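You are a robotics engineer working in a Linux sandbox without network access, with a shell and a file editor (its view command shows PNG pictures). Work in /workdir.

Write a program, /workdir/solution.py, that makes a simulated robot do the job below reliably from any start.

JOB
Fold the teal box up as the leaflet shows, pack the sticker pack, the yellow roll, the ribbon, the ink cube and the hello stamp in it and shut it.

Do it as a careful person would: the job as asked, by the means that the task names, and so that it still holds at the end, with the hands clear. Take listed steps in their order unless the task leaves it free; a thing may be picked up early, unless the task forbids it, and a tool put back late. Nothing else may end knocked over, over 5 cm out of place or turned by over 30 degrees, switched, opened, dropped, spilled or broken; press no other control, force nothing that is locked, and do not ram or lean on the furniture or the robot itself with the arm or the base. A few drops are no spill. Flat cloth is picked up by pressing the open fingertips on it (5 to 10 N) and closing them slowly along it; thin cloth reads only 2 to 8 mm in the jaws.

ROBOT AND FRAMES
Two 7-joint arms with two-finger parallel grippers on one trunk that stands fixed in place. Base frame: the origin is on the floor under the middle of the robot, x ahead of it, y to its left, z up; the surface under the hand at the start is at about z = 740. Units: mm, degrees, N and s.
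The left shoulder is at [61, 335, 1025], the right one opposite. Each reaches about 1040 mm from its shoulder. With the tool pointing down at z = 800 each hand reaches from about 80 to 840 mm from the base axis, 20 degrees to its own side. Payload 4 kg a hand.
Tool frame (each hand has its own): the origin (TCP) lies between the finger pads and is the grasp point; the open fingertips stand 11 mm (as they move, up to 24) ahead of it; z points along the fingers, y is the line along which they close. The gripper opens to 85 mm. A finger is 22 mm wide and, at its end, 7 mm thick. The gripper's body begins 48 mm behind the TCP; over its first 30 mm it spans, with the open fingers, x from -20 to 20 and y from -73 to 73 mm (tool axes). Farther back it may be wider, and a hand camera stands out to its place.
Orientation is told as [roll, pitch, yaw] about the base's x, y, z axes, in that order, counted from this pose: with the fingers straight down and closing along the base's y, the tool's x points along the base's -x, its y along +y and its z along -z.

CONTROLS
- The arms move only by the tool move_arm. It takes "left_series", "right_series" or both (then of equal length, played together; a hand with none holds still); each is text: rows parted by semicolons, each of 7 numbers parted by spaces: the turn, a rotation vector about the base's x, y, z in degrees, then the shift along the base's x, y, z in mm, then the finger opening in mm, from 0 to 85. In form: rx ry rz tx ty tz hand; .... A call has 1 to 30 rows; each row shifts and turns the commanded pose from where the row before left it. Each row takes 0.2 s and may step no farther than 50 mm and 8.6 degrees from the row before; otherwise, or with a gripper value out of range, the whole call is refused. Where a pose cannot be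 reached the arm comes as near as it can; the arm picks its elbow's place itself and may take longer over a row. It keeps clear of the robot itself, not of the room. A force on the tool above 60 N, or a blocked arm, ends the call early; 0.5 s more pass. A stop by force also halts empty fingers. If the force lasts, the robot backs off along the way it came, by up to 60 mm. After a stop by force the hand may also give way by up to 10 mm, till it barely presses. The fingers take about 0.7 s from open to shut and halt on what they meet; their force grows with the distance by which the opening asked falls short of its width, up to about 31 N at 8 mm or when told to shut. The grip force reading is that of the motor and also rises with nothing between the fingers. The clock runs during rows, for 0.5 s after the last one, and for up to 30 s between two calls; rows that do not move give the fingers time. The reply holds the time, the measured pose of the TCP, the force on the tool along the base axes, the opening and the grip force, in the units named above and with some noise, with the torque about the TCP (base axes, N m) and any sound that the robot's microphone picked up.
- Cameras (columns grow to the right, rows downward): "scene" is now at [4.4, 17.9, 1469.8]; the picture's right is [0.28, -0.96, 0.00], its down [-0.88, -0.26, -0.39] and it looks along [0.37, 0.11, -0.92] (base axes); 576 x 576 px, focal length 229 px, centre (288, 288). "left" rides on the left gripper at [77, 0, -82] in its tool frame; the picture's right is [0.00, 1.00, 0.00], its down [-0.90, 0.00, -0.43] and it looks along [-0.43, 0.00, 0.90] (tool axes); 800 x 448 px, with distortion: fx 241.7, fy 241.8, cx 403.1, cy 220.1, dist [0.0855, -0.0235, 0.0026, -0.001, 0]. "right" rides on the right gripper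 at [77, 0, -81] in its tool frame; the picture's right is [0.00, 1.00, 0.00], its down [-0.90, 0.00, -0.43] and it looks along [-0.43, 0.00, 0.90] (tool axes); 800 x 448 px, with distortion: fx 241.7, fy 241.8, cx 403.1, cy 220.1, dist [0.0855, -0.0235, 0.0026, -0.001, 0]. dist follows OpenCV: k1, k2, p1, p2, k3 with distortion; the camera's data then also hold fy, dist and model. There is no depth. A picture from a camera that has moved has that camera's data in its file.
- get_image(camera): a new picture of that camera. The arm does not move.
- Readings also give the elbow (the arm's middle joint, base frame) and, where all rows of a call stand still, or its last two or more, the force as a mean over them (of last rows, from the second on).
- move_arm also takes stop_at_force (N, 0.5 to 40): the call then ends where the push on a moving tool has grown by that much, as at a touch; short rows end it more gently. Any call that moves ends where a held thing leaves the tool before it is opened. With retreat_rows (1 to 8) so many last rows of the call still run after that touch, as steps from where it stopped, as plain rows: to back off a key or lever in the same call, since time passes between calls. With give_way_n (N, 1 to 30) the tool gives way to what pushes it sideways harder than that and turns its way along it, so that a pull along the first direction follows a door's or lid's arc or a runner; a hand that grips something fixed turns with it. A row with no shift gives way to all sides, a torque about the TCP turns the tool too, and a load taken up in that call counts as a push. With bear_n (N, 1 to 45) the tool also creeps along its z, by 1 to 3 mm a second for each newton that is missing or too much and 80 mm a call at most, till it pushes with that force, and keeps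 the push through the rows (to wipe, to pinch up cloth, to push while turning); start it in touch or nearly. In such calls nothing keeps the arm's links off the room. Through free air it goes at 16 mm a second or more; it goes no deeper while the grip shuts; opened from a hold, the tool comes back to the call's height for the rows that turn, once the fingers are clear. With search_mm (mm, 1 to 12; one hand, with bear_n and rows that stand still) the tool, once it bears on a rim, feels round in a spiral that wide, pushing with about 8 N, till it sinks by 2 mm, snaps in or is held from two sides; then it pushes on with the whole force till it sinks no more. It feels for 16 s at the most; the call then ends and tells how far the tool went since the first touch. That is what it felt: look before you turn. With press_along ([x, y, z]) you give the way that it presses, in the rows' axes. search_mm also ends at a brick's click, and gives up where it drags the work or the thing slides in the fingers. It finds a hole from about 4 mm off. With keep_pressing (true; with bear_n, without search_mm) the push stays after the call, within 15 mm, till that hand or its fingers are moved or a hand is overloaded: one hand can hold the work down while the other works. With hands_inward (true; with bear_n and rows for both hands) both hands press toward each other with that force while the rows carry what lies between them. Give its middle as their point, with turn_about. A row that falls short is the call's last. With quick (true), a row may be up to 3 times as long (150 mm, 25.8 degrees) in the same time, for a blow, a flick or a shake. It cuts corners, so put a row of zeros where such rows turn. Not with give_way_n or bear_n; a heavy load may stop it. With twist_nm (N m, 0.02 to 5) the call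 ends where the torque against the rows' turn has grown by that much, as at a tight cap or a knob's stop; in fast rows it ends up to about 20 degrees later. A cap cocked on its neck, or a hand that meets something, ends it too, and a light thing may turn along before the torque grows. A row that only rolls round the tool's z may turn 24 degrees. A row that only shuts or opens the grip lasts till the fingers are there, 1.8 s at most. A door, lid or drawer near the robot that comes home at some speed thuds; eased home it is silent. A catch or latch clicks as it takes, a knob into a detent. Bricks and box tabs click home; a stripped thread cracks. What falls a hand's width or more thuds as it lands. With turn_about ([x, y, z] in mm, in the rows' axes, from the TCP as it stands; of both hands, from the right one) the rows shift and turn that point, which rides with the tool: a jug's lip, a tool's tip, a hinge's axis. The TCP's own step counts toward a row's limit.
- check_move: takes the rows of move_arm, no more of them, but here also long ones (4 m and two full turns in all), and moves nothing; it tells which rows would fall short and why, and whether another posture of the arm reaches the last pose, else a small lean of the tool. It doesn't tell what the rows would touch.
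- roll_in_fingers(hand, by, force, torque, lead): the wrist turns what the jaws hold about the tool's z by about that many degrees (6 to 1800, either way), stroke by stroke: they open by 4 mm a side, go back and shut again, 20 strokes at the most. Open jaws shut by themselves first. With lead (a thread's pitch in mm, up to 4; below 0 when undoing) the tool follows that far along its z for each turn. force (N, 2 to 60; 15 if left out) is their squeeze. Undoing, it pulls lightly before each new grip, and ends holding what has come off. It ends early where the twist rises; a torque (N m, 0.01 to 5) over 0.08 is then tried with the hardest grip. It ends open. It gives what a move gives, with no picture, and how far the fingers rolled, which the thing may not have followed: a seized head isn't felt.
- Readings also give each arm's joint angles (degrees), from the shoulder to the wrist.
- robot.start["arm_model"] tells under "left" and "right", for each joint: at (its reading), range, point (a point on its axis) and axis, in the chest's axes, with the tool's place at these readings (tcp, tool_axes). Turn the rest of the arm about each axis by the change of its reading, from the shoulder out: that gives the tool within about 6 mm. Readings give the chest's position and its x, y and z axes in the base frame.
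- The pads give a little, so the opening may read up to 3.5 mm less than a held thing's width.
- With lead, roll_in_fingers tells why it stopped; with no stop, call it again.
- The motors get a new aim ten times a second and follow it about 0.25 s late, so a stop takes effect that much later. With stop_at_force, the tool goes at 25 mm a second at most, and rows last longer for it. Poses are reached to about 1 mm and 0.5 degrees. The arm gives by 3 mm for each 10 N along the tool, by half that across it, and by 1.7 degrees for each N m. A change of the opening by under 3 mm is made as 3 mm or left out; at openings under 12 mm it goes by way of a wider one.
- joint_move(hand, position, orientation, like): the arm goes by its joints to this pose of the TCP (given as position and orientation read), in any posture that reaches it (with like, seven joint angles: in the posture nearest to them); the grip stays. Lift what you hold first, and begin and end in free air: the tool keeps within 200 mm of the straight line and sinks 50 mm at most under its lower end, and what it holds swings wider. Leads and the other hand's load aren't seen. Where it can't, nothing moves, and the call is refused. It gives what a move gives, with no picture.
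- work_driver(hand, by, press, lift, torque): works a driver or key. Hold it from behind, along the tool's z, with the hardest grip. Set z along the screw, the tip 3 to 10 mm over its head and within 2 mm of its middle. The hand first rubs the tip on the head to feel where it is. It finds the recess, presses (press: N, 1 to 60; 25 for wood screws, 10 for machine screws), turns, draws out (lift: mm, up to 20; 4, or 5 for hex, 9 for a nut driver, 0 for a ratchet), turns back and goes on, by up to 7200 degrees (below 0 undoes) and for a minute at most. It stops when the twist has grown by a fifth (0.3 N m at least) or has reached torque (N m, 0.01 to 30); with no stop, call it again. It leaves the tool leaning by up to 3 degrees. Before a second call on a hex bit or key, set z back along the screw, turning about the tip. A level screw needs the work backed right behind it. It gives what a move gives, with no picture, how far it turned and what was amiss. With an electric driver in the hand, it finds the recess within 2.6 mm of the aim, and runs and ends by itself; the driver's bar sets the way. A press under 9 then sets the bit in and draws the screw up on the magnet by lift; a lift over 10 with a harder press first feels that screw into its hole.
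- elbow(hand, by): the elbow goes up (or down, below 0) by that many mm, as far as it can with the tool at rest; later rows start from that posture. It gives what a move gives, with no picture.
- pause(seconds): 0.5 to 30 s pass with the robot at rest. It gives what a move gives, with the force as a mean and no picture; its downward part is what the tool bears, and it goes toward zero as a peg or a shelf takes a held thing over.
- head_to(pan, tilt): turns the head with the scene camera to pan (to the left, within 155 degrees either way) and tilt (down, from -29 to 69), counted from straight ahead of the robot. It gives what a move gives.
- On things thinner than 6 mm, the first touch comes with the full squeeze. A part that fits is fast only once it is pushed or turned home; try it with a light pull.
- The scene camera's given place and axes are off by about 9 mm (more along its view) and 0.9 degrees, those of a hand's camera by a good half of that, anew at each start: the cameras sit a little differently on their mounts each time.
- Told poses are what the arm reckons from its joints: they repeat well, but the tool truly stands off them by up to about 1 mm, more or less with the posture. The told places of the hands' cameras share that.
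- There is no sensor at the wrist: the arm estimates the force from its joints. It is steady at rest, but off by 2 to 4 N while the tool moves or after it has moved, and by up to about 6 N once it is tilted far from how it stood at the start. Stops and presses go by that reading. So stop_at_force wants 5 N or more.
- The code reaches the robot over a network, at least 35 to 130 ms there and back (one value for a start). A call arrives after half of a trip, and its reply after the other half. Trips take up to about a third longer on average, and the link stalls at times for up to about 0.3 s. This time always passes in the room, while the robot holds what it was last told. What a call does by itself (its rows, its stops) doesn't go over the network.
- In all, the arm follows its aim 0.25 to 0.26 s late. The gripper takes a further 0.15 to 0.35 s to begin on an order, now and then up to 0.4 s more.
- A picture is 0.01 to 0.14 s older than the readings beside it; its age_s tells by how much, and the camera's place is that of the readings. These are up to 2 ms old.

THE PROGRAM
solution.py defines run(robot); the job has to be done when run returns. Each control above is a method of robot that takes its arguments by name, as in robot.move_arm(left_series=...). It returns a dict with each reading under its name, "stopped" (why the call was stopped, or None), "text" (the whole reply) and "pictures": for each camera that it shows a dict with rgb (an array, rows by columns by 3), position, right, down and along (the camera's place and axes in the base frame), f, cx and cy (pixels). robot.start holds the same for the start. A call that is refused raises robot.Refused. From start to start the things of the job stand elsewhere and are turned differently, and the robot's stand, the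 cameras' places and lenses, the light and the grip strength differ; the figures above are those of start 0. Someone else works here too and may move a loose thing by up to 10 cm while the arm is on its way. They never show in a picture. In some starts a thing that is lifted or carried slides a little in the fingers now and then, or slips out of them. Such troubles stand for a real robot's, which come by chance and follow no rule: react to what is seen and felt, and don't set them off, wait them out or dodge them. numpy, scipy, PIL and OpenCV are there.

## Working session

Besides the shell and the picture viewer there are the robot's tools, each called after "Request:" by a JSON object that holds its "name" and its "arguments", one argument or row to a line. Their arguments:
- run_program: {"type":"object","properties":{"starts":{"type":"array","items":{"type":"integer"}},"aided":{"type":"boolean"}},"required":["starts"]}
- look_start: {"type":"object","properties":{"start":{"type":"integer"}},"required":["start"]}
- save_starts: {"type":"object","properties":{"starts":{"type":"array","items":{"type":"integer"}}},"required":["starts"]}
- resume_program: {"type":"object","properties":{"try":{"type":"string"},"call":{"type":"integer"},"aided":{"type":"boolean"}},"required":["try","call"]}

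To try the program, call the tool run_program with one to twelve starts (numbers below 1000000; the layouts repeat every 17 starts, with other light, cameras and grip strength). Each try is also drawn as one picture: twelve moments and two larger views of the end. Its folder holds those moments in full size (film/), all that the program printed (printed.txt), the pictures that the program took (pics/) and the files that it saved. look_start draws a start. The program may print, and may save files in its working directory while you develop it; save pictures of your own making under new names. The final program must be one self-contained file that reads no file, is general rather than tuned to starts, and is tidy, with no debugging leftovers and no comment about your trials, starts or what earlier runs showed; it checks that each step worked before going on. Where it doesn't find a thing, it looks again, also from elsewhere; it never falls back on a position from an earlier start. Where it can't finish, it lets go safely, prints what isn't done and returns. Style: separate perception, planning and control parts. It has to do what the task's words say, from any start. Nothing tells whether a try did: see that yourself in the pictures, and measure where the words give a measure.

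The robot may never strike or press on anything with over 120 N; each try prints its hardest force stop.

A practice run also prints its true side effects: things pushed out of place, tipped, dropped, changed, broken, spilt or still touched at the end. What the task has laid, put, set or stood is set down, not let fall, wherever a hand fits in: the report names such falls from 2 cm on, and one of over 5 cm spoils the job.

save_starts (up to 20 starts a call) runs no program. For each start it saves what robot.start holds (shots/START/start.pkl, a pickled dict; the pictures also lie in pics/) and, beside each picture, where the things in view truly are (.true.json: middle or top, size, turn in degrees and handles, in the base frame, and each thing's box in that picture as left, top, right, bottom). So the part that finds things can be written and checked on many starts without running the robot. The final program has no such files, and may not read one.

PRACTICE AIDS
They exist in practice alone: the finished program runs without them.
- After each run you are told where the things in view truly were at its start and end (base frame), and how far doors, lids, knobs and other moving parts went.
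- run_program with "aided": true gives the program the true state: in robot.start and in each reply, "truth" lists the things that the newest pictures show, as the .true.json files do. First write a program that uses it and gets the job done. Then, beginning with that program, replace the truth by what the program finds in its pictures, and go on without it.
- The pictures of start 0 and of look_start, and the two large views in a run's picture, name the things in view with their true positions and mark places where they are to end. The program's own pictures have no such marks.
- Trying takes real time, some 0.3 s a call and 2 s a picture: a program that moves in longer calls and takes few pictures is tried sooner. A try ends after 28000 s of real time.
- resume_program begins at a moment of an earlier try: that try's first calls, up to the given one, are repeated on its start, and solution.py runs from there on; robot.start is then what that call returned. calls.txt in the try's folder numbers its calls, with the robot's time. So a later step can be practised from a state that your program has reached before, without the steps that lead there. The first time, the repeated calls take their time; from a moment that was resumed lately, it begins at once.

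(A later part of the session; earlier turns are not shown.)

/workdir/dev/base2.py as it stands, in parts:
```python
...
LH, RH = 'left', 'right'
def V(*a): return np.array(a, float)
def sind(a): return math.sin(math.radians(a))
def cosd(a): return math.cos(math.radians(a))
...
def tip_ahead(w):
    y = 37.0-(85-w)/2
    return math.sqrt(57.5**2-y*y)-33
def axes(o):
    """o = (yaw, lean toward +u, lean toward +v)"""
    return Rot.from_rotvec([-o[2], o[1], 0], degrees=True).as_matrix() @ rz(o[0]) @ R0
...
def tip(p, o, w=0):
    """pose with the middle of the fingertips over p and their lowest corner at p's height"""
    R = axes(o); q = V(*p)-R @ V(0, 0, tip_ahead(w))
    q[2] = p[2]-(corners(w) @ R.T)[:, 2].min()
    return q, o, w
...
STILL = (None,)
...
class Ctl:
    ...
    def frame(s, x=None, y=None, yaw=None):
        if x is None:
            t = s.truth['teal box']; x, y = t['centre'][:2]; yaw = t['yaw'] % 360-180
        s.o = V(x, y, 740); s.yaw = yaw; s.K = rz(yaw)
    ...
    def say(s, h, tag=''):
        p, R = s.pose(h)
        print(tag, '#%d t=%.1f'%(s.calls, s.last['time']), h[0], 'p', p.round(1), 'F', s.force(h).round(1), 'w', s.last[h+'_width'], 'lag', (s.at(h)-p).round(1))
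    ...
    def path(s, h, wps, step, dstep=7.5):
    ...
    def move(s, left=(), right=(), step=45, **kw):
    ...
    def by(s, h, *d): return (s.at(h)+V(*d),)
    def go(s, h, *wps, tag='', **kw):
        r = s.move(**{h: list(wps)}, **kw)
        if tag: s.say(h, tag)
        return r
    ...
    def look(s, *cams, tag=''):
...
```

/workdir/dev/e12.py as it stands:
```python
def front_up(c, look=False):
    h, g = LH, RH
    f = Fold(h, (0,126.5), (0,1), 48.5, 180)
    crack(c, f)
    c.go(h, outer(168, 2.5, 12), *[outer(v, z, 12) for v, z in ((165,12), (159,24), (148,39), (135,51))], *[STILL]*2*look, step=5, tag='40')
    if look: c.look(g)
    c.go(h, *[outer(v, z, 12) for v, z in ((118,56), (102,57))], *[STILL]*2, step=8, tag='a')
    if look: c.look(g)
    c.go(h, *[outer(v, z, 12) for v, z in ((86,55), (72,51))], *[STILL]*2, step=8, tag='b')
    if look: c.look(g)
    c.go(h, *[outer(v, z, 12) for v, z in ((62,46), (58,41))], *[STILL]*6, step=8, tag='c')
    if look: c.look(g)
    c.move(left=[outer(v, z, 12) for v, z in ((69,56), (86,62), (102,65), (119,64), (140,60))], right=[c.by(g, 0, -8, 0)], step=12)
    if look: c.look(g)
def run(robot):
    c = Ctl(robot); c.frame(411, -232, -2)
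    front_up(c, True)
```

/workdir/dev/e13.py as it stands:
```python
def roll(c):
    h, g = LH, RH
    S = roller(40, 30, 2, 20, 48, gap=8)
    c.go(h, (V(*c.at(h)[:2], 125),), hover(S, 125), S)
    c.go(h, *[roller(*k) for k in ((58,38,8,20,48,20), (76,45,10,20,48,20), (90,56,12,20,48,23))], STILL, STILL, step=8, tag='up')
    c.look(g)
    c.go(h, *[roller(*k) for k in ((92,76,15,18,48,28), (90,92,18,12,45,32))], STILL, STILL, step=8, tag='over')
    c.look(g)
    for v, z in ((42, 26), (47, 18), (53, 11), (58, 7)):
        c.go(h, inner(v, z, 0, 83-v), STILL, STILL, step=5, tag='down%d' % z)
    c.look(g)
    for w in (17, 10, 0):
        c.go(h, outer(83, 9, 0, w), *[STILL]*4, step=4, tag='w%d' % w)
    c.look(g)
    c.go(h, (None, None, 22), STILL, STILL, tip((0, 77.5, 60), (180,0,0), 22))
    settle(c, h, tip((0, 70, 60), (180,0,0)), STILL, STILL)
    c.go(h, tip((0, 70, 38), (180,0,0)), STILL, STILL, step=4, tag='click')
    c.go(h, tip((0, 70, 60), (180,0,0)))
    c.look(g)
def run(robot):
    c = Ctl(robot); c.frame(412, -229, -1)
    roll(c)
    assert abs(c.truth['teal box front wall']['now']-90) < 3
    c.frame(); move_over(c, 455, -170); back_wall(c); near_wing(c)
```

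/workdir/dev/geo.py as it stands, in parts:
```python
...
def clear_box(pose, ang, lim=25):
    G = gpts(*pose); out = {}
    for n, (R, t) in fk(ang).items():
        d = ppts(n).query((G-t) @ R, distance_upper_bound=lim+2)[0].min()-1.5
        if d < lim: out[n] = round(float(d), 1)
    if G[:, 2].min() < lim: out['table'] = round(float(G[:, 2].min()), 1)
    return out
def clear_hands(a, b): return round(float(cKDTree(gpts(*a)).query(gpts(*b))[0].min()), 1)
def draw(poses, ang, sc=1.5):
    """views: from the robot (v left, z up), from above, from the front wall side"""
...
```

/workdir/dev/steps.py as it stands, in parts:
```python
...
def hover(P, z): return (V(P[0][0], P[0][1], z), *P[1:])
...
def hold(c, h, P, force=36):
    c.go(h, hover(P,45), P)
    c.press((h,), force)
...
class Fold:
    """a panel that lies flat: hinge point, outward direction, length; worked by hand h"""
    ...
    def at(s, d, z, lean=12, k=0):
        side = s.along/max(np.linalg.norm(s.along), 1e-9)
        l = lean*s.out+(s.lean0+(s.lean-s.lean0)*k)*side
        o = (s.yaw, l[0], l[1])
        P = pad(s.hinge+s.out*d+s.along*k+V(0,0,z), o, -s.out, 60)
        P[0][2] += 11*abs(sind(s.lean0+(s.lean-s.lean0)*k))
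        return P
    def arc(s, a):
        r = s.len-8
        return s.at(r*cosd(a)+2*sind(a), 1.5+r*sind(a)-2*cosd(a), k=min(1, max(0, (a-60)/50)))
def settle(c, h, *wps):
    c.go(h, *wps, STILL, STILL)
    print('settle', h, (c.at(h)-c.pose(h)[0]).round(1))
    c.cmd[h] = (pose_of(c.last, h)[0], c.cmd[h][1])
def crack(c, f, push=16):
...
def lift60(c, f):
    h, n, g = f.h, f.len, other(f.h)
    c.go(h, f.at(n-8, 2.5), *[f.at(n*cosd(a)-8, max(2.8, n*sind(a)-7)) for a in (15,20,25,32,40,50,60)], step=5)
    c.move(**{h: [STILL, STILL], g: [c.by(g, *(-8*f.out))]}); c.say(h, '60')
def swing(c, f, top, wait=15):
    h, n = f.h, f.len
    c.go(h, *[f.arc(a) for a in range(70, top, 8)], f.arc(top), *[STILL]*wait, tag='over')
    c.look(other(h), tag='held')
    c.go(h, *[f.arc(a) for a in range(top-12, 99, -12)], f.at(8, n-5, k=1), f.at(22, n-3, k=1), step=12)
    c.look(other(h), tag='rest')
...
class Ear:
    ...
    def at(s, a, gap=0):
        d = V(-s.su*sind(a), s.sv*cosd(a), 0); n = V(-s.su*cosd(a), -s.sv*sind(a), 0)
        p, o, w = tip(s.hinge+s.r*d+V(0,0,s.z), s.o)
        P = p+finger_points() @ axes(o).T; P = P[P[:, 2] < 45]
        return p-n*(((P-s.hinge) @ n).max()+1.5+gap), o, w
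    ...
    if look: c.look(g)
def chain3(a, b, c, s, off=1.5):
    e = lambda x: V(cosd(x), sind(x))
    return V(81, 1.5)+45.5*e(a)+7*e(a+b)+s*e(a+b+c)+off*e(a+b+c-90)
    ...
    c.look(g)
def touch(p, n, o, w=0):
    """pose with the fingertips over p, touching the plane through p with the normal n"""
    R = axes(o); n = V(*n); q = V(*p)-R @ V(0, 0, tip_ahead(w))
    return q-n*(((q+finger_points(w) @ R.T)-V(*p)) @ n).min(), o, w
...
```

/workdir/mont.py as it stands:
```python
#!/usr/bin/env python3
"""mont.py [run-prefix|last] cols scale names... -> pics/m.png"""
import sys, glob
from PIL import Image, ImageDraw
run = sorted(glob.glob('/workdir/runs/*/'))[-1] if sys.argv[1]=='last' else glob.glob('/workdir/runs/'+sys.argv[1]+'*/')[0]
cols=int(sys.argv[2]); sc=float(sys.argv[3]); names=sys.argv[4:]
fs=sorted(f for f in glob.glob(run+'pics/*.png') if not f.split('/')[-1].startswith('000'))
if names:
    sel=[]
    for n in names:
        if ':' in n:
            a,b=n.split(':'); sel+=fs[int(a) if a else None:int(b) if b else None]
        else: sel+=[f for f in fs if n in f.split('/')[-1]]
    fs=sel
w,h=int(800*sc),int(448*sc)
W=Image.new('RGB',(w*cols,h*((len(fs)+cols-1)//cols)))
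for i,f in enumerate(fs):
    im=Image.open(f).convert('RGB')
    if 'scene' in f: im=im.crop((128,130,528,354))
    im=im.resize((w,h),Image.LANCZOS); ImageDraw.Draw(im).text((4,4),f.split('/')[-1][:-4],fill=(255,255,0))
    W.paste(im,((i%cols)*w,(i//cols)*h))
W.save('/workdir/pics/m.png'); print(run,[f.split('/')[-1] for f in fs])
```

View /workdir/runs/038_start14/film.png

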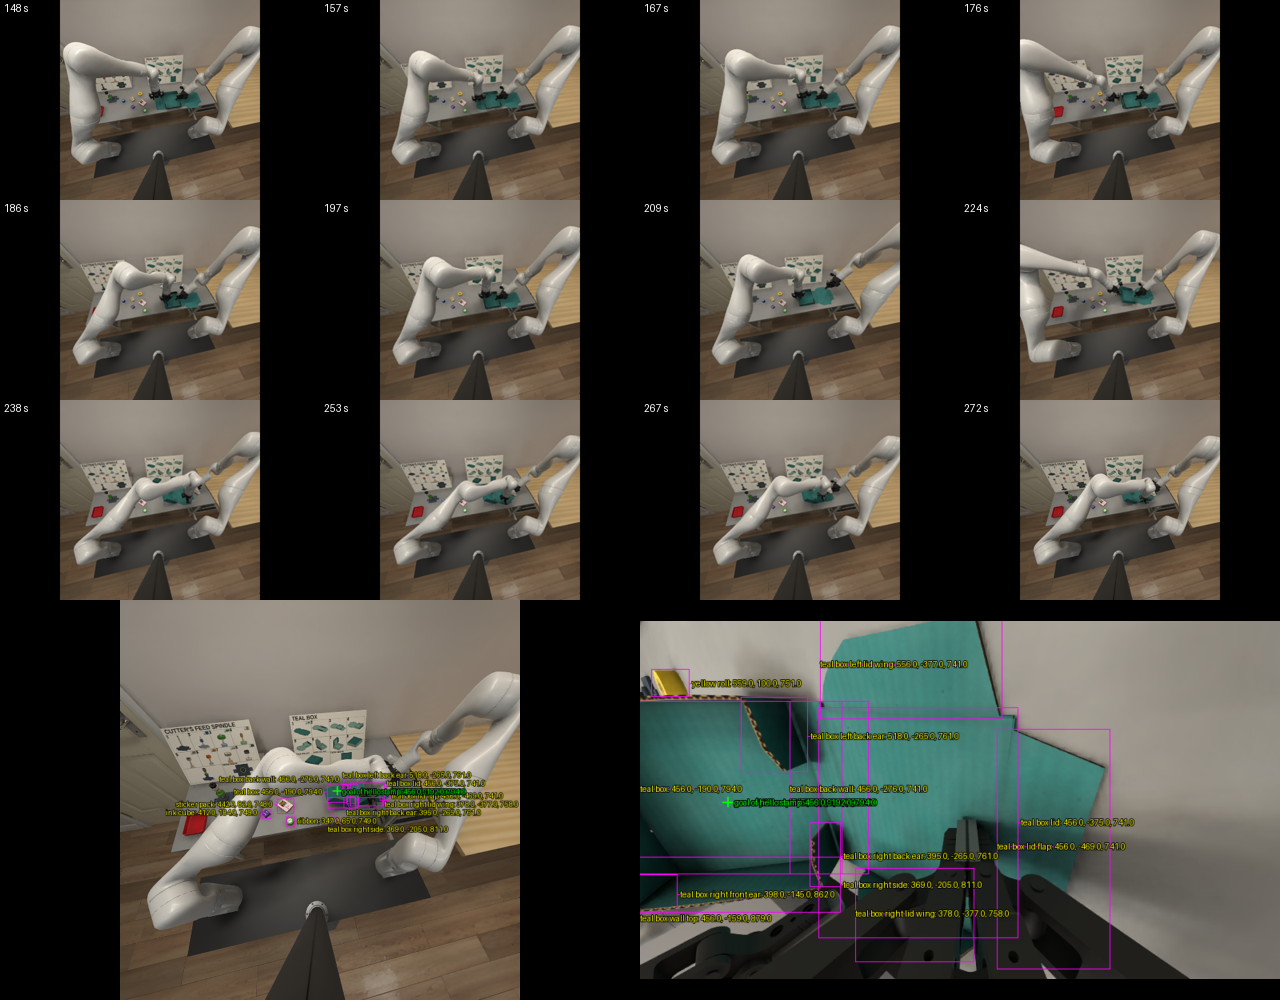

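```bash
cd /workdir; python3 - <<'EOF'
import re
s=open('dev/steps.py').read()
e12=open('dev/e12.py').read(); e13=open('dev/e13.py').read()
a=s.index('def front_up'); b=s.index('def chain3')
s=s[:a]+e12[:e12.index('def run')]+s[b:]
a=s.index('def roll(c)'); b=s.index('def touch')
s=s[:a]+e13[:e13.index('def run')]+s[b:]
open('dev/steps.py','w').write(s)
EOF
cat >> dev/job.py <<'EOF'
def far_wing(c):
    far = Fold(RH,(81,-235),(1,0),38,-270,(0,-5,0),15,8)
    H = tip((-20,-165,4),(0,-10,20))
    c.go(LH, (V(*c.at(LH)[:2], 100),))
    c.go(LH, hover(H, 100))
    hold(c, LH, H, 38)
    c.go(RH, (V(*c.at(RH)[:2], 45),), step=8)
    c.go(RH, (V(*c.at(RH)[:2], 100),), hover(far.at(44, 12, 6), 100))
    c.look(LH)
    crack(c, far, 17); lift60(c, far)
    swing(c, far, 170, 25)
def flap(c):
    f = Fold(RH,(30,-277),(0,-1),39,-180,(1,0,0),10,0)
    c.go(RH, (V(*c.at(RH)[:2], 100),), hover(f.at(45, 12, 6), 100))
    crack(c, f, 17); c.look(LH); lift60(c, f)
    swing(c, f, 174, 25)
    c.go(RH, (V(*c.at(RH)[:2], 100),))
EOF
cat > dev/e14.py <<'EOF'
def run(robot):
    c = Ctl(robot); c.frame(456, -171, 0)
    far_wing(c); flap(c)
    c.go(LH, (V(*c.at(LH)[:2], 45),), step=8)
    c.go(LH, (V(*c.at(LH)[:2], 200),))
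    c.look(LH, RH, 'scene')
EOF
cat dev/base2.py dev/steps.py dev/job.py dev/e14.py > solution.py
```

```text
(no output)
```

Request:
{"name": "resume_program", "arguments": {
  "try": "038_start14",
  "call": 140,
  "aided": true
}}

```text
start 14: the program ran to its end; ended at 354 s after 43 calls; force stops 0; side effects: none; picture: runs/039_start14/film.png
truly, at the start (base frame, mm): teal box middle [493.0, -213.0, 741.0], turned 179.0 degrees; sticker pack middle [442.0, 82.0, 748.0], turned -137.0 degrees; teal box inside top [493.0, -215.0, 743.0], turned 179.0 degrees; yellow roll middle [559.0, 100.0, 751.0], turned 87.0 degrees; ribbon middle [347.0, 65.0, 749.0], turned 105.0 degrees; ink cube middle [412.0, 184.0, 749.0], turned 37.0 degrees; hello stamp middle [506.0, 185.0, 750.0], turned -159.0 degrees; black thumb nut middle [550.0, 400.0, 867.0], turned -90.0 degrees; white drive gear middle [550.0, 400.0, 853.0], turned -90.0 degrees; orange collar middle [550.0, 400.0, 841.0], turned -90.0 degrees; new roller middle [500.0, 280.0, 754.0], turned -90.0 degrees; ball bearing middle [550.0, 400.0, 829.0], turned -90.0 degrees; brass sleeve middle [550.0, 400.0, 815.0], turned -90.0 degrees; green guide wheel middle [550.0, 400.0, 801.0], turned -90.0 degrees; worn roller middle [550.0, 400.0, 782.0], turned -90.0 degrees; teal box front wall middle [494.0, -109.0, 741.0], turned to -0.0 degrees (shut 90.0, open 0.0)
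truly, at the end (base frame, mm): teal box middle [458.0, -190.0, 792.0], turned 179.0 degrees; sticker pack middle [442.0, 82.0, 748.0], turned -137.0 degrees; teal box inside top [458.0, -192.0, 793.0], turned 179.0 degrees; yellow roll middle [559.0, 100.0, 751.0], turned 87.0 degrees; ribbon middle [347.0, 65.0, 749.0], turned 105.0 degrees; ink cube middle [412.0, 184.0, 749.0], turned 37.0 degrees; hello stamp middle [506.0, 185.0, 750.0], turned -159.0 degrees; teal box lid flap middle [453.0, -448.0, 759.0], turned to 101.1 degrees (shut 90.0, open 0.0); teal box left lid wing middle [533.0, -380.0, 758.0], turned to 101.1 degrees (shut 90.0, open 0.0); teal box lid middle [455.0, -375.0, 741.0], turned to -0.0 degrees (shut 90.0, open 0.0); teal box right lid wing middle [376.0, -376.0, 758.0], turned to 100.4 degrees (shut 90.0, open 0.0); teal box wall top middle [459.0, -157.0, 877.0], turned to 81.5 degrees (shut 90.0, open 0.0); teal box right side middle [371.0, -202.0, 810.0], turned to 88.7 degrees (shut 90.0, open 0.0); teal box right back ear middle [395.0, -264.0, 761.0], turned to 88.9 degrees (shut 90.0, open 0.0); teal box left back ear middle [518.0, -266.0, 761.0], turned to 89.6 degrees (shut 90.0, open 0.0); teal box back wall middle [457.0, -276.0, 741.0], turned to 38.6 degrees (shut 90.0, open 0.0)
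truly, parts that move: teal box front wall turns from 90 (shut) to 0 (open) degrees: -0 at the start, -0 to 90.8 on the way, 89.4 at the end; teal box inner wall turns from 90 (shut) to 0 (open) degrees: 13.7 at the start, 13.7 to 106.9 on the way, 97.6 at the end; teal box wall top turns from 90 (shut) to 0 (open) degrees: 41.3 at the start, 41.3 to 98.1 on the way, 81.5 at the end; teal box back wall turns from 90 (shut) to 0 (open) degrees: 0.4 at the start, 0 to 91.4 on the way, 38.6 at the end; teal box left back ear turns from 90 (shut) to 0 (open) degrees: 90.5 at the start, 89.6 to 110.5 on the way, 89.6 at the end; teal box right back ear turns from 90 (shut) to 0 (open) degrees: 89.8 at the start, 88.9 to 110.5 on the way, 88.9 at the end; teal box left front ear turns from 90 (shut) to 0 (open) degrees: 84.6 at the start, 84.6 to 95.9 on the way, 89.7 at the end; teal box right front ear turns from 90 (shut) to 0 (open) degrees: 85 at the start, 85 to 95.6 on the way, 89.6 at the end
press #8 t=284.9 l p [ -22.8 -159.    26.6] F [-7.9 16.5 36.1] w 0.0 lag [ -1.3   2.2 -31.1]
LOOK #11 183s  back=39.8 box=457,-191,794/-180/40 Fbe=89.6 Fside=88.7 Nbe=88.9 Nwing=100.5 Nside=88.7
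settle right [-1.5 -1.5 13.5]
push #14 t=294.8 r p [  86.4 -242.1   22. ] F [22.7 -0.6 -1.2] w 63.6 lag [-12.3   4.2  -0.6]
lift #15 t=298.0 r p [  81.1 -242.5   38.8] F [19.9 -1.8  3.2] w 63.6 lag [-11.2   4.6  -2.1]
60 #18 t=305.6 r p [  67.5 -238.8   49.9] F [ 7.1 -1.3 -1.6] w 60.8 lag [-0.9  0.7  2.2]
over #20 t=314.6 r p [  26.  -246.6   33.8] F [ 3.8 -1.9  3.5] w 60.4 lag [0.4 0.9 1.9]
LOOK #21 220s held back=39.7 box=460,-194,794/178/40 Fbe=89.6 Fwing=172.0 Fside=88.7 Nbe=88.9 Nwing=100.5 Nside=88.7
LOOK #23 224s rest back=39.7 box=460,-194,794/178/40 Fbe=89.6 Fwing=101.2 Fside=88.7 Nbe=88.9 Nwing=100.5 Nside=88.7
settle right [3.4 0.7 4.3]
push #27 t=326.4 r p [  32.  -288.6   22.1] F [ -0.5 -25.7  -1.4] w 64.0 lag [-2.  17.4 -2. ]
lift #28 t=329.8 r p [  32.  -278.1   45.1] F [ -3.6 -19.4   9.4] w 64.0 lag [-2.  13.1 -7.2]
LOOK #30 249s  back=39.7 box=459,-193,794/179/40 Fbe=89.6 Fwing=101.2 Fside=88.7 lidflap=18.1 Nbe=88.9 Nwing=100.5 Nside=88.7
60 #32 t=337.7 r p [  30.7 -265.2   51.8] F [ 1.2 -6.8 -3.8] w 60.0 lag [-0.7  2.1 -0.2]
over #34 t=346.8 r p [  35.6 -221.4   33.7] F [ 0.8 -2.4  1.6] w 60.0 lag [-0.8  0.4 -0.5]
LOOK #35 268s held back=39.7 box=459,-193,794/179/40 Fbe=89.6 Fwing=101.1 Fside=88.7 lidflap=171.8 Nbe=88.9 Nwing=100.5 Nside=88.7
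LOOK #37 273s rest back=39.7 box=459,-193,794/179/40 Fbe=89.6 Fwing=101.1 Fside=88.7 lidflap=101.1 Nbe=88.9 Nwing=100.4 Nside=88.7
LOOK #43 282s  back=38.6 box=458,-190,792/179/39 Fbe=89.6 Fwing=101.1 lidflap=101.1 Nbe=88.9 Nwing=100.4 Nside=88.7 top=81.5
```

```bash
cd /workdir; tail -1 runs/039_start14/calls.txt; ./mont.py last 3 0.7
```

```text
183 354.4 s get_image
/workdir/runs/039_start14/ ['176_right.png', '189_left.png', '200_left.png', '202_left.png', '210_left.png', '216_left.png', '218_left.png', '222_left.png', '223_right.png', '224_scene.png']
```

View /workdir/pics/m.png

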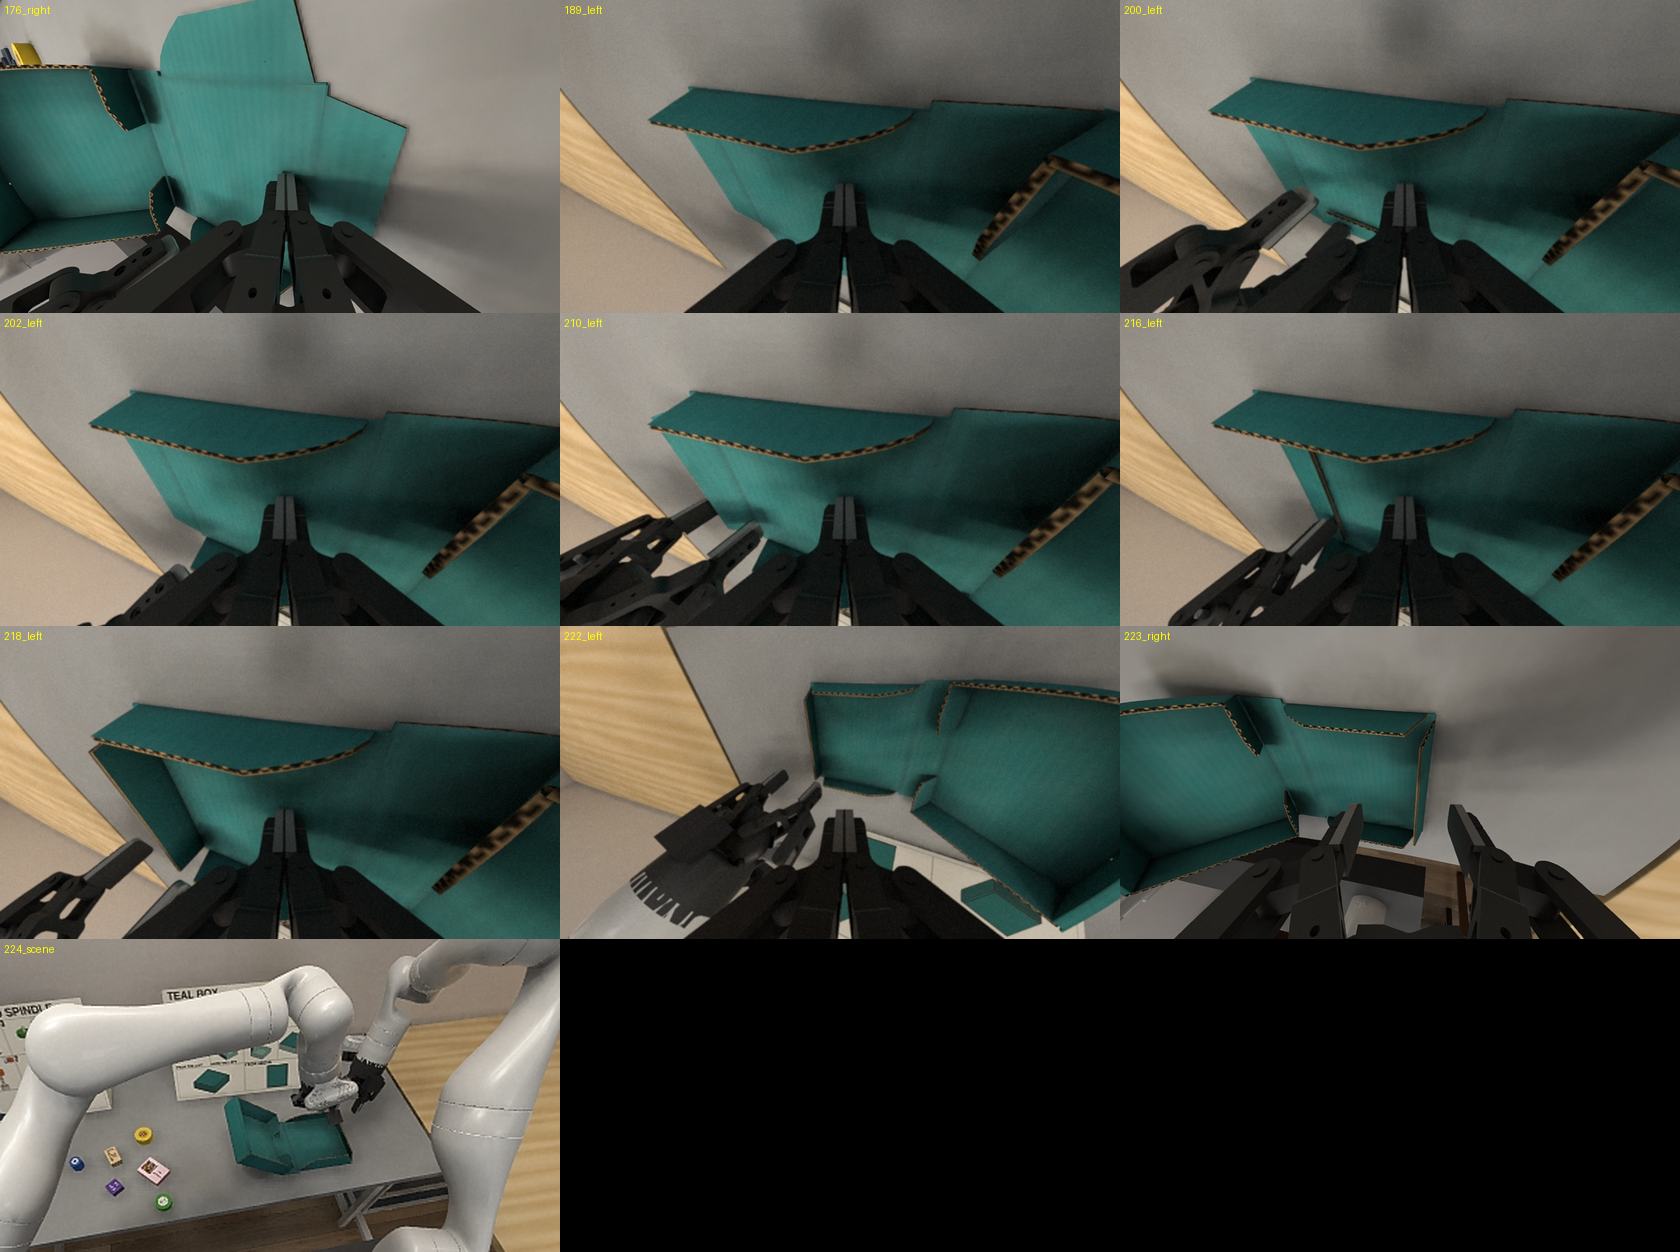

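```bash
cd /workdir; cat >> dev/job.py <<'EOF'
def rim_at(a, down=0, lean=25):
    """closed left fingertips on the front wall's top, the tray tilted by a"""
    v, z = V(-81, 1.5)+160*V(cosd(a), sind(a))+46.5*V(-sind(a), cosd(a))
    return tip((0, v-11*cosd(lean), z-down), (270, 0, lean))
def lower_tray(c):
    settle(c, LH, hover(rim_at(40, lean=0), 200), rim_at(44, lean=0))
    c.go(LH, *[rim_at(a, lean=25*(1-a/40)) for a in range(40, -1, -5)], rim_at(0, 4), STILL, STILL, step=8, tag='down')
def lid_at(b, a, r=133, gap=0):
    d = V(0, -cosd(b+a), sind(b+a)); n = V(0, -sind(b+a), -cosd(b+a))
    p = V(0, -81-45*cosd(b), 1.5+45*sind(b))+r*d+(1.5+gap)*n
    lean = -10*min(1, (180-b-a)/40)
    o = (-270, 0, lean); R = axes(o)
    if b+a < 90+lean:
        e = V(0, -81-45*cosd(b), 1.5+45*sind(b))+152*d
        p = e+V(0, -1.5-gap, -18)
    f = V(11, 0, tip_ahead(0))
    if R[1, 0] < 0: f[0] *= -1
    return p-R @ f, o, 0
EOF
cat > dev/e15.py <<'EOF'
def run(robot):
    c = Ctl(robot); c.frame(458, -172, -1)
    c.move(left=[(V(0,-60,200), (135,0,0)), (V(0,0,200), (270,0,0))], right=[(V(0,-300,170), (-270,0,-10), 0)])
    lower_tray(c)
    c.look(RH)
    c.go(LH, rim_at(0, -25), *[STILL]*5)
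    c.look(RH)
    c.go(LH, rim_at(0, 8), STILL, STILL, step=6, tag='hold')
    S = lid_at(38, 0, gap=20)
    settle(c, RH, hover(S, 170), S)
    c.go(RH, *[lid_at(b, 0) for b in range(38, 91, 6)], STILL, STILL, step=12, tag='90')
    c.look(LH)
    c.go(RH, *[lid_at(90, a) for a in range(5, 56, 5)], STILL, STILL, step=12, tag='55')
    c.look(LH)
    c.go(LH, rim_at(0, -8), c.by(LH, 0, 50, 30), step=12)
    for a0, a1 in ((58, 71), (73, 80), (82, 91)):
        c.go(RH, *[lid_at(90, a) for a in range(a0, a1, 2)], STILL, STILL, step=6, tag=str(a1))
        c.look(LH)
    c.go(RH, lid_at(90, 90, gap=-6), *[STILL]*10, step=3, tag='home')
    c.look(LH)
    c.go(RH, lid_at(90, 90, gap=30), *[STILL]*10, step=4, tag='off')
    c.look(LH)
    c.go(RH, lid_at(90, 90, gap=150), *[STILL]*10, step=20, tag='off')
    c.look(LH, RH)
EOF
cat dev/base2.py dev/steps.py dev/job.py dev/e15.py > solution.py
```

```text
(no output)
```

Request:
{"name": "resume_program", "arguments": {
  "try": "039_start14",
  "call": 183,
  "aided": true
}}

```text
start 14: the program ran to its end; ended at 405 s after 27 calls; force stops 0; side effects: none; picture: runs/040_start14/film.png
truly, at the start (base frame, mm): teal box middle [493.0, -213.0, 741.0], turned 179.0 degrees; sticker pack middle [442.0, 82.0, 748.0], turned -137.0 degrees; teal box inside top [493.0, -215.0, 743.0], turned 179.0 degrees; yellow roll middle [559.0, 100.0, 751.0], turned 87.0 degrees; ribbon middle [347.0, 65.0, 749.0], turned 105.0 degrees; ink cube middle [412.0, 184.0, 749.0], turned 37.0 degrees; hello stamp middle [506.0, 185.0, 750.0], turned -159.0 degrees; black thumb nut middle [550.0, 400.0, 867.0], turned -90.0 degrees; white drive gear middle [550.0, 400.0, 853.0], turned -90.0 degrees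; orange collar middle [550.0, 400.0, 841.0], turned -90.0 degrees; new roller middle [500.0, 280.0, 754.0], turned -90.0 degrees; ball bearing middle [550.0, 400.0, 829.0], turned -90.0 degrees; brass sleeve middle [550.0, 400.0, 815.0], turned -90.0 degrees; green guide wheel middle [550.0, 400.0, 801.0], turned -90.0 degrees; worn roller middle [550.0, 400.0, 782.0], turned -90.0 degrees; teal box front wall middle [494.0, -109.0, 741.0], turned to -0.0 degrees (shut 90.0, open 0.0)
truly, at the end (base frame, mm): teal box middle [459.0, -164.0, 741.0], turned 179.0 degrees; sticker pack middle [442.0, 82.0, 748.0], turned -137.0 degrees; teal box inside top [458.0, -166.0, 743.0], turned 179.0 degrees; yellow roll middle [559.0, 100.0, 751.0], turned 87.0 degrees; ribbon middle [347.0, 65.0, 749.0], turned 105.0 degrees; ink cube middle [412.0, 184.0, 749.0], turned 37.0 degrees; hello stamp middle [506.0, 185.0, 750.0], turned -159.0 degrees; teal box wall top middle [460.0, -85.0, 787.0], turned to 81.9 degrees (shut 90.0, open 0.0); teal box front wall middle [460.0, -82.0, 764.0], turned to 89.4 degrees (shut 90.0, open 0.0); teal box inner wall middle [460.0, -89.0, 765.0], turned to 97.1 degrees (shut 90.0, open 0.0); teal box lid flap middle [458.0, -225.0, 918.0], turned to 100.8 degrees (shut 90.0, open 0.0); teal box left side middle [545.0, -165.0, 764.0], turned to 89.4 degrees (shut 90.0, open 0.0); teal box right side middle [372.0, -163.0, 764.0], turned to 89.4 degrees (shut 90.0, open 0.0); teal box lid middle [457.0, -258.0, 851.0], turned to 52.3 degrees (shut 90.0, open 0.0); teal box right lid wing middle [378.0, -240.0, 850.0], turned to 100.4 degrees (shut 90.0, open 0.0); teal box left lid wing middle [536.0, -242.0, 850.0], turned to 101.0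 degrees (shut 90.0, open 0.0)
truly, parts that move: teal box front wall turns from 90 (shut) to 0 (open) degrees: -0 at the start, -0 to 90.4 on the way, 89.4 at the end; teal box lid flap turns from 90 (shut) to 0 (open) degrees: 0.4 at the start, 0.4 to 171.8 on the way, 100.8 at the end; teal box right lid wing turns from 90 (shut) to 0 (open) degrees: 100.5 at the start, 100.4 to 100.5 on the way, 100.4 at the end; teal box lid turns from 90 (shut) to 0 (open) degrees: -0 at the start, -0.1 to 92.1 on the way, 52.3 at the end; teal box right back ear turns from 90 (shut) to 0 (open) degrees: 88.9 at the start, 88.8 to 88.9 on the way, 88.8 at the end; teal box left lid wing turns from 90 (shut) to 0 (open) degrees: 0.3 at the start, 0.2 to 172 on the way, 101 at the end; teal box back wall turns from 90 (shut) to 0 (open) degrees: 39.8 at the start, 38.6 to 90.5 on the way, 85.9 at the end; teal box right side turns from 90 (shut) to 0 (open) degrees: 88.7 at the start, 88.7 to 89.4 on the way, 89.4 at the end
settle left [-1.3  0.1  0.6]
down #4 t=369.5 l p [ 1.  78.4 75. ] F [-1.   1.6  6.9] w 0.0 lag [-1.   0.8 -4.4]
LOOK #5 118s  box=459,-171,741/179/0 front=89.5 inner=97.5 Fbe=89.6 Fwing=101.1 Fside=88.7 lidflap=101.1 Nwing=100.4 Nside=88.7 top=81.5
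LOOK #7 122s  box=459,-171,741/179/0 front=89.4 inner=97.5 Fwing=101.1 Fside=88.7 lidflap=101.1 Nbe=88.9 Nwing=100.4 Nside=88.7 top=81.5
hold #8 t=373.7 l p [ 0.4 77.1 74.6] F [-3.6  1.7 13.1] w 0.0 lag [-0.4  2.2 -8. ]
settle right [0.4 0.3 0. ]
90 #10 t=379.8 r p [   0.4 -110.6  200.9] F [ 0.2 -1.2 -2.6] w 0.0 lag [-0.4  0.7  0. ]
LOOK #11 136s  back=82.0 box=459,-171,741/179/0 front=90.4 inner=97.3 Fwing=101.1 Fside=88.8 lid=4.9 lidflap=101.1 Nwing=100.4 Nside=88.8 top=81.7
55 #12 t=383.5 r p [ -0.1  12.1 146.4] F [ 0.5 -2.8 -0.3] w 0.0 lag [ 0.1  0.4 -0.1]
LOOK #13 143s  back=90.5 box=459,-171,741/179/0 front=90.4 inner=97.3 Fwing=101.0 Fside=88.8 lid=53.9 lidflap=101.1 Nwing=100.4 Nside=88.8 top=81.7
71 #15 t=388.2 r p [ -0.1  30.  116.5] F [-0.6 -3.5  0.5] w 0.0 lag [0.1 0.4 0.1]
LOOK #16 152s  back=90.5 box=459,-165,741/179/0 front=89.4 inner=97.1 Fwing=101.0 Fside=88.8 lid=68.1 lidflap=101.0 Nwing=100.4 Nside=88.8 top=81.9
80 #17 t=390.4 r p [ 0.2 36.6 97.1] F [-1.5 -3.2 -0.1] w 0.0 lag [-0.2  0.5 -0.1]
LOOK #18 156s  back=90.5 box=459,-163,741/179/0 front=89.4 inner=97.1 Fwing=101.0 Fside=88.8 lid=77.4 lidflap=101.0 Nwing=100.4 Nside=88.8 top=81.9
91 #19 t=392.8 r p [ 0.4 40.8 72.5] F [ 0.3 -0.5  1. ] w 0.0 lag [-0.4  0.2 -0.3]
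LOOK #20 161s  back=90.5 box=459,-163,741/179/0 front=89.4 inner=97.1 Fwing=101.0 Fside=89.0 lid=89.1 lidflap=100.9 Nwing=100.4 Nside=89.0 top=81.9
home #21 t=395.9 r p [ 0.2 40.6 67.1] F [ 0.5 -1.6  1. ] w 0.0 lag [-0.2  0.4 -0.9]
LOOK #22 167s  back=90.5 box=459,-164,741/179/0 front=89.4 inner=97.1 Fwing=101.0 Fside=89.4 lid=92.1 lidflap=100.8 Nwing=100.4 Nside=89.4 top=81.9
off #23 t=400.4 r p [  0.1  40.3 102. ] F [ 0.4 -2.4 -2.5] w 0.0 lag [-0.1  0.7  0.2]
LOOK #24 174s  back=85.9 box=459,-164,741/179/0 front=89.4 inner=97.1 Fwing=101.0 Fside=89.4 lid=80.7 lidflap=100.8 Nwing=100.4 Nside=89.4 top=81.9
off #25 t=404.4 r p [ -0.2  40.4 221.9] F [-1.2  0.8 -1.1] w 0.0 lag [0.2 0.6 0.3]
LOOK #27 181s  box=459,-164,741/179/0 front=89.4 inner=97.1 Fbe=88.5 Fwing=101.0 Fside=89.4 lid=52.3 lidflap=100.8 Nwing=100.4 Nside=89.4 top=81.9
```

```bash
cd /workdir; cat >> dev/job.py <<'EOF'
def lid_point(b, a, r, out=1.5):
    d = V(0, -cosd(b+a), sind(b+a)); n = V(0, -sind(b+a), -cosd(b+a))
    return V(0, -81-45*cosd(b), 1.5+45*sind(b))+r*d+out*n
def pusher(b, a, r, lean, gap=0, w=85):
    """open right hand, the back of its front fingertip on the lid"""
    o = (-180, 0, -lean); R = axes(o); t = tip_ahead(w)
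    n = V(0, -sind(b+a), -cosd(b+a)); p = lid_point(b, a, r, 1.5+gap)
    s = np.sign(R[1, 1])
    F = np.array([(0, s*w/2, t), (0, s*(w/2+7), t), (0, s*(w/2+13.5), t-6)]) @ R.T
    q = p-F[1]
    return q-n*((q+F-p) @ n).min(), o, w
def flap_at(a, f, s=27, gap=0):
    e = lid_point(90, a, 151, 0); t = a+f
    p = e+s*V(0, sind(t), cosd(t))+(1.5+gap)*V(0, -cosd(t), sind(t))
    return tip(p+V(0, 11, 0), (270, 0, 0))
EOF
cat > /tmp/g.py <<'EOF'
import sys; sys.path.insert(0,'dev')
exec(open('dev/base2.py').read()); exec(open('dev/steps.py').read()); exec(open('dev/job.py').read())
import geo
def P(x): return (x[0], axes(x[1]), x[2])
A=dict(far=89,near=89,farF=90,nearF=90,farB=90,nearB=90,front=90,top=85,inner=95,farW=95,nearW=95,flap=55)
ims=[]
for b,a,r,lean,f,L in ((40,0,146,38,55,rim_at(0)),(65,0,140,38,55,rim_at(0)),(90,0,110,40,55,rim_at(0)),(90,25,85,40,55,rim_at(0)),(90,50,80,38,55,rim_at(0)),(90,70,80,28,55,flap_at(70,55)),(90,72,80,27,102,flap_at(72,102)),(90,78,80,22,100,flap_at(78,100,22)),(90,90,80,8,90,flap_at(50,55))):
    A.update(back=b,lid=a,flap=f); R=pusher(b,a,r,lean)
    rear=R[0]+axes(R[1])@V(0,-np.sign(axes(R[1])[1,1])*42.5,tip_ahead(85))
    print(b,a,'R',geo.clear_box(P(R),A,8),'L',geo.clear_box(P(L),A,8),geo.clear_hands(P(R),P(L)),rear.round(1))
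    ims.append(geo.draw([P(L),P(R)],A,1.0)[:,:560])
cv2.imwrite('pics/m.png',np.vstack([np.hstack(ims[i:i+3]) for i in (0,3,6)]))
EOF
python3 /tmp/g.py; sed -n 168,176p runs/039_start14/calls.txt
```

```text
40 0 R {'lid': 0.1, 'flap': 0.1} L {'front': 1.0, 'top': -0.5, 'inner': 1.0} 298.3 [   0.  -305.7   60.7]
65 0 R {'lid': 0.2, 'flap': 0.9} L {'front': 1.0, 'top': -0.5, 'inner': 1.0} 228.0 [   0.  -237.6  109.8]
90 0 R {'lid': 0.2} L {'front': 1.0, 'top': -0.5, 'inner': 1.0} 147.4 [   0.  -154.1   97.4]
90 25 R {'lid': 0.1} L {'front': 1.0, 'top': -0.5, 'inner': 1.0} 118.4 [   0.  -116.9   65. ]
90 50 R {'lid': 0.2} L {'front': 1.0, 'top': -0.5, 'inner': 1.0} 89.9 [  0.  -93.2  42.4]
90 70 R {'back': 5.4, 'lid': 0.1} L {'flap': -0.0} 66.7 [  0.  -87.9  33. ]
90 72 R {'back': 5.2, 'lid': 0.1} L {'lid': 2.8, 'flap': 0.0} 42.5 [  0.  -87.7  31.9]
90 78 R {'back': 6.1, 'lid': 0.1} L {'front': 8.0, 'top': 6.9, 'inner': 6.9, 'lid': 0.8, 'flap': 0.1} 33.9 [  0.  -88.6  31.3]
90 90 R {'lid': 0.1} L {} 40.5 [  0.  -92.1  36.2]
168 329.8 s move_arm
169 333.4 s move_arm
170 333.5 s get_image
171 336.7 s move_arm
172 337.7 s move_arm
173 344.4 s move_arm
174 346.8 s move_arm
175 346.9 s get_image
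176 349.5 s move_arm
```

View /workdir/pics/m.png

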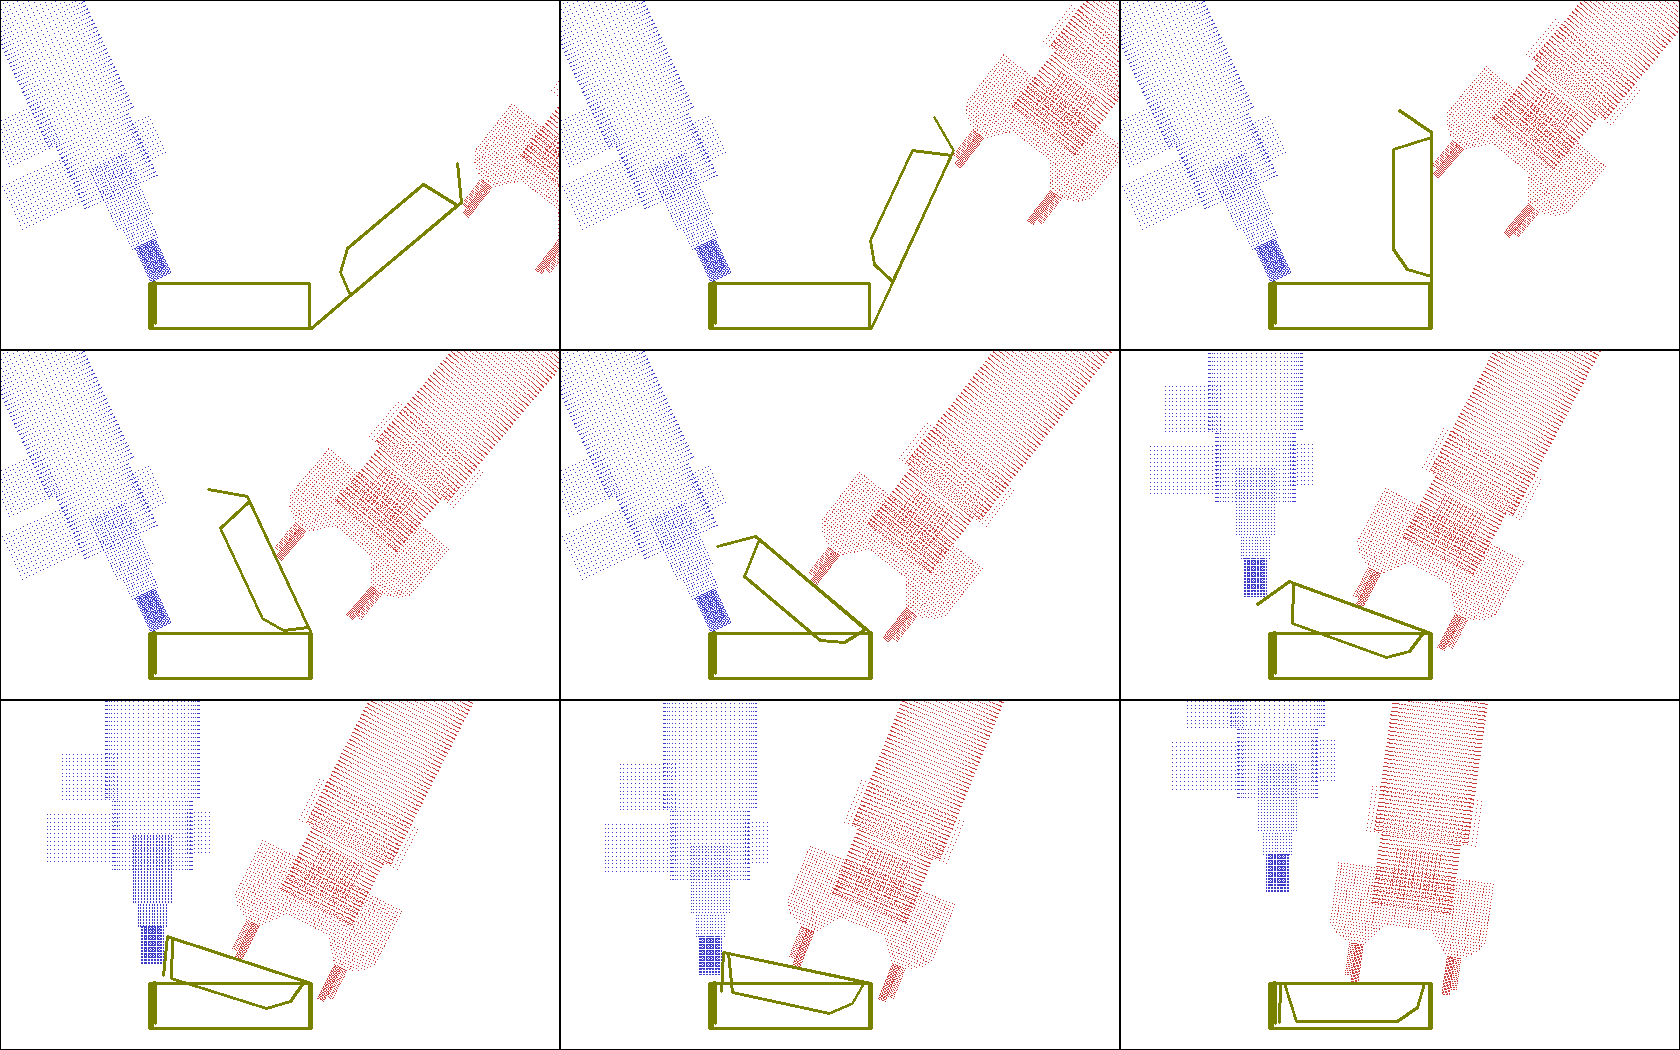

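```bash
cd /workdir; cat >> dev/job.py <<'EOF'
def braced(a, gap=0):
    """front fingertip on the lid, rear pad behind the back wall"""
    lean = 90-a+8
    P = pusher(90, a, 85, lean, gap)
    R = axes(P[1]); rear = P[0]+R @ V(0, -np.sign(R[1, 1])*42.5, tip_ahead(85))
    return pusher(90, a, 85+(-82.8-rear[1])/sind(a), lean, gap)
def shut(c):
    S = pusher(38, 0, 140, 38, gap=14)
    settle(c, RH, hover(S, 190), S)
    c.go(RH, *[pusher(b, 0, 142, 38) for b in range(38, 80, 6)], pusher(85, 0, 130, 39), pusher(90, 0, 115, 40), *[pusher(90, a, max(88, 115-1.2*a), 40) for a in range(5, 50, 5)], braced(52), STILL, STILL, step=12, tag='52')
    c.look(LH)
    c.go(LH, rim_at(0, -8), (rim_at(0, -8)[0]+V(0, 45, 0),), step=12)
    c.move(right=[braced(a) for a in range(55, 71, 3)], left=[tip((0, 135, 70), (270,0,0))], step=12)
    settle(c, LH)
    c.look(LH)
    c.go(LH, flap_at(70, 55, 30), *[flap_at(70, f, 29) for f in range(60, 116, 5)], STILL, STILL, step=6, tag='flap')
    c.look(LH)
    for aa in ((72, 74, 76), (78, 80, 82)):
        c.move(right=[braced(a) for a in aa]+[STILL]*2, left=[(V(*flap_at(a, 185-a, 29)[0][:2], max(76, flap_at(a, 185-a, 29)[0][2])),) for a in aa]+[STILL]*2); c.say(LH); c.say(RH)
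        c.look(LH)
    c.go(LH, c.by(LH, 0, 25, 5), c.by(LH, 0, 70, 60), step=8)
    c.look(LH)
    c.go(RH, *[braced(a) for a in (84, 86, 88, 90)], braced(90, -5), *[STILL]*10, step=3, tag='home')
    c.look(LH)
    c.go(RH, c.by(RH, 0, -4, 10), c.by(RH, 0, -8, 35), *[STILL]*10, step=4, tag='off')
    c.look(LH)
    c.go(RH, c.by(RH, 0, -30, 130), *[STILL]*10, step=20, tag='off')
    c.look(LH, RH)
    c.robot.pause(seconds=20)
    c.look(RH)
EOF
cat > dev/e16.py <<'EOF'
def run(robot):
    c = Ctl(robot); c.frame(456, -171, 0); c.w[RH] = 60
    f = Fold(RH,(30,-277),(0,-1),39,-180,(1,0,0),10,0)
    c.go(RH, *[f.arc(a) for a in range(70, 104, 8)], STILL, STILL, tag='over')
    c.look(LH)
    c.go(RH, f.arc(90), f.arc(75), f.arc(60), f.at(36, 36), step=8)
    c.go(RH, (V(*c.at(RH)[:2], 100),))
    c.go(LH, c.by(LH, 0, 0, 55), step=8)
    c.go(LH, (V(*c.at(LH)[:2], 220),))
    c.look(LH)
    c.frame(458, -172, -1)
    c.move(left=[(V(0,-60,220), (135,0,0)), (V(0,0,220), (270,0,0))], right=[(V(0,-300,170), (-180,0,-38), 85)])
    lower_tray(c)
    c.look(RH); c.frame()
    c.go(LH, rim_at(0, 8), STILL, STILL, step=6, tag='hold')
    shut(c)
EOF
cat dev/base2.py dev/steps.py dev/job.py dev/e16.py > solution.py
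```

```text
(no output)
```

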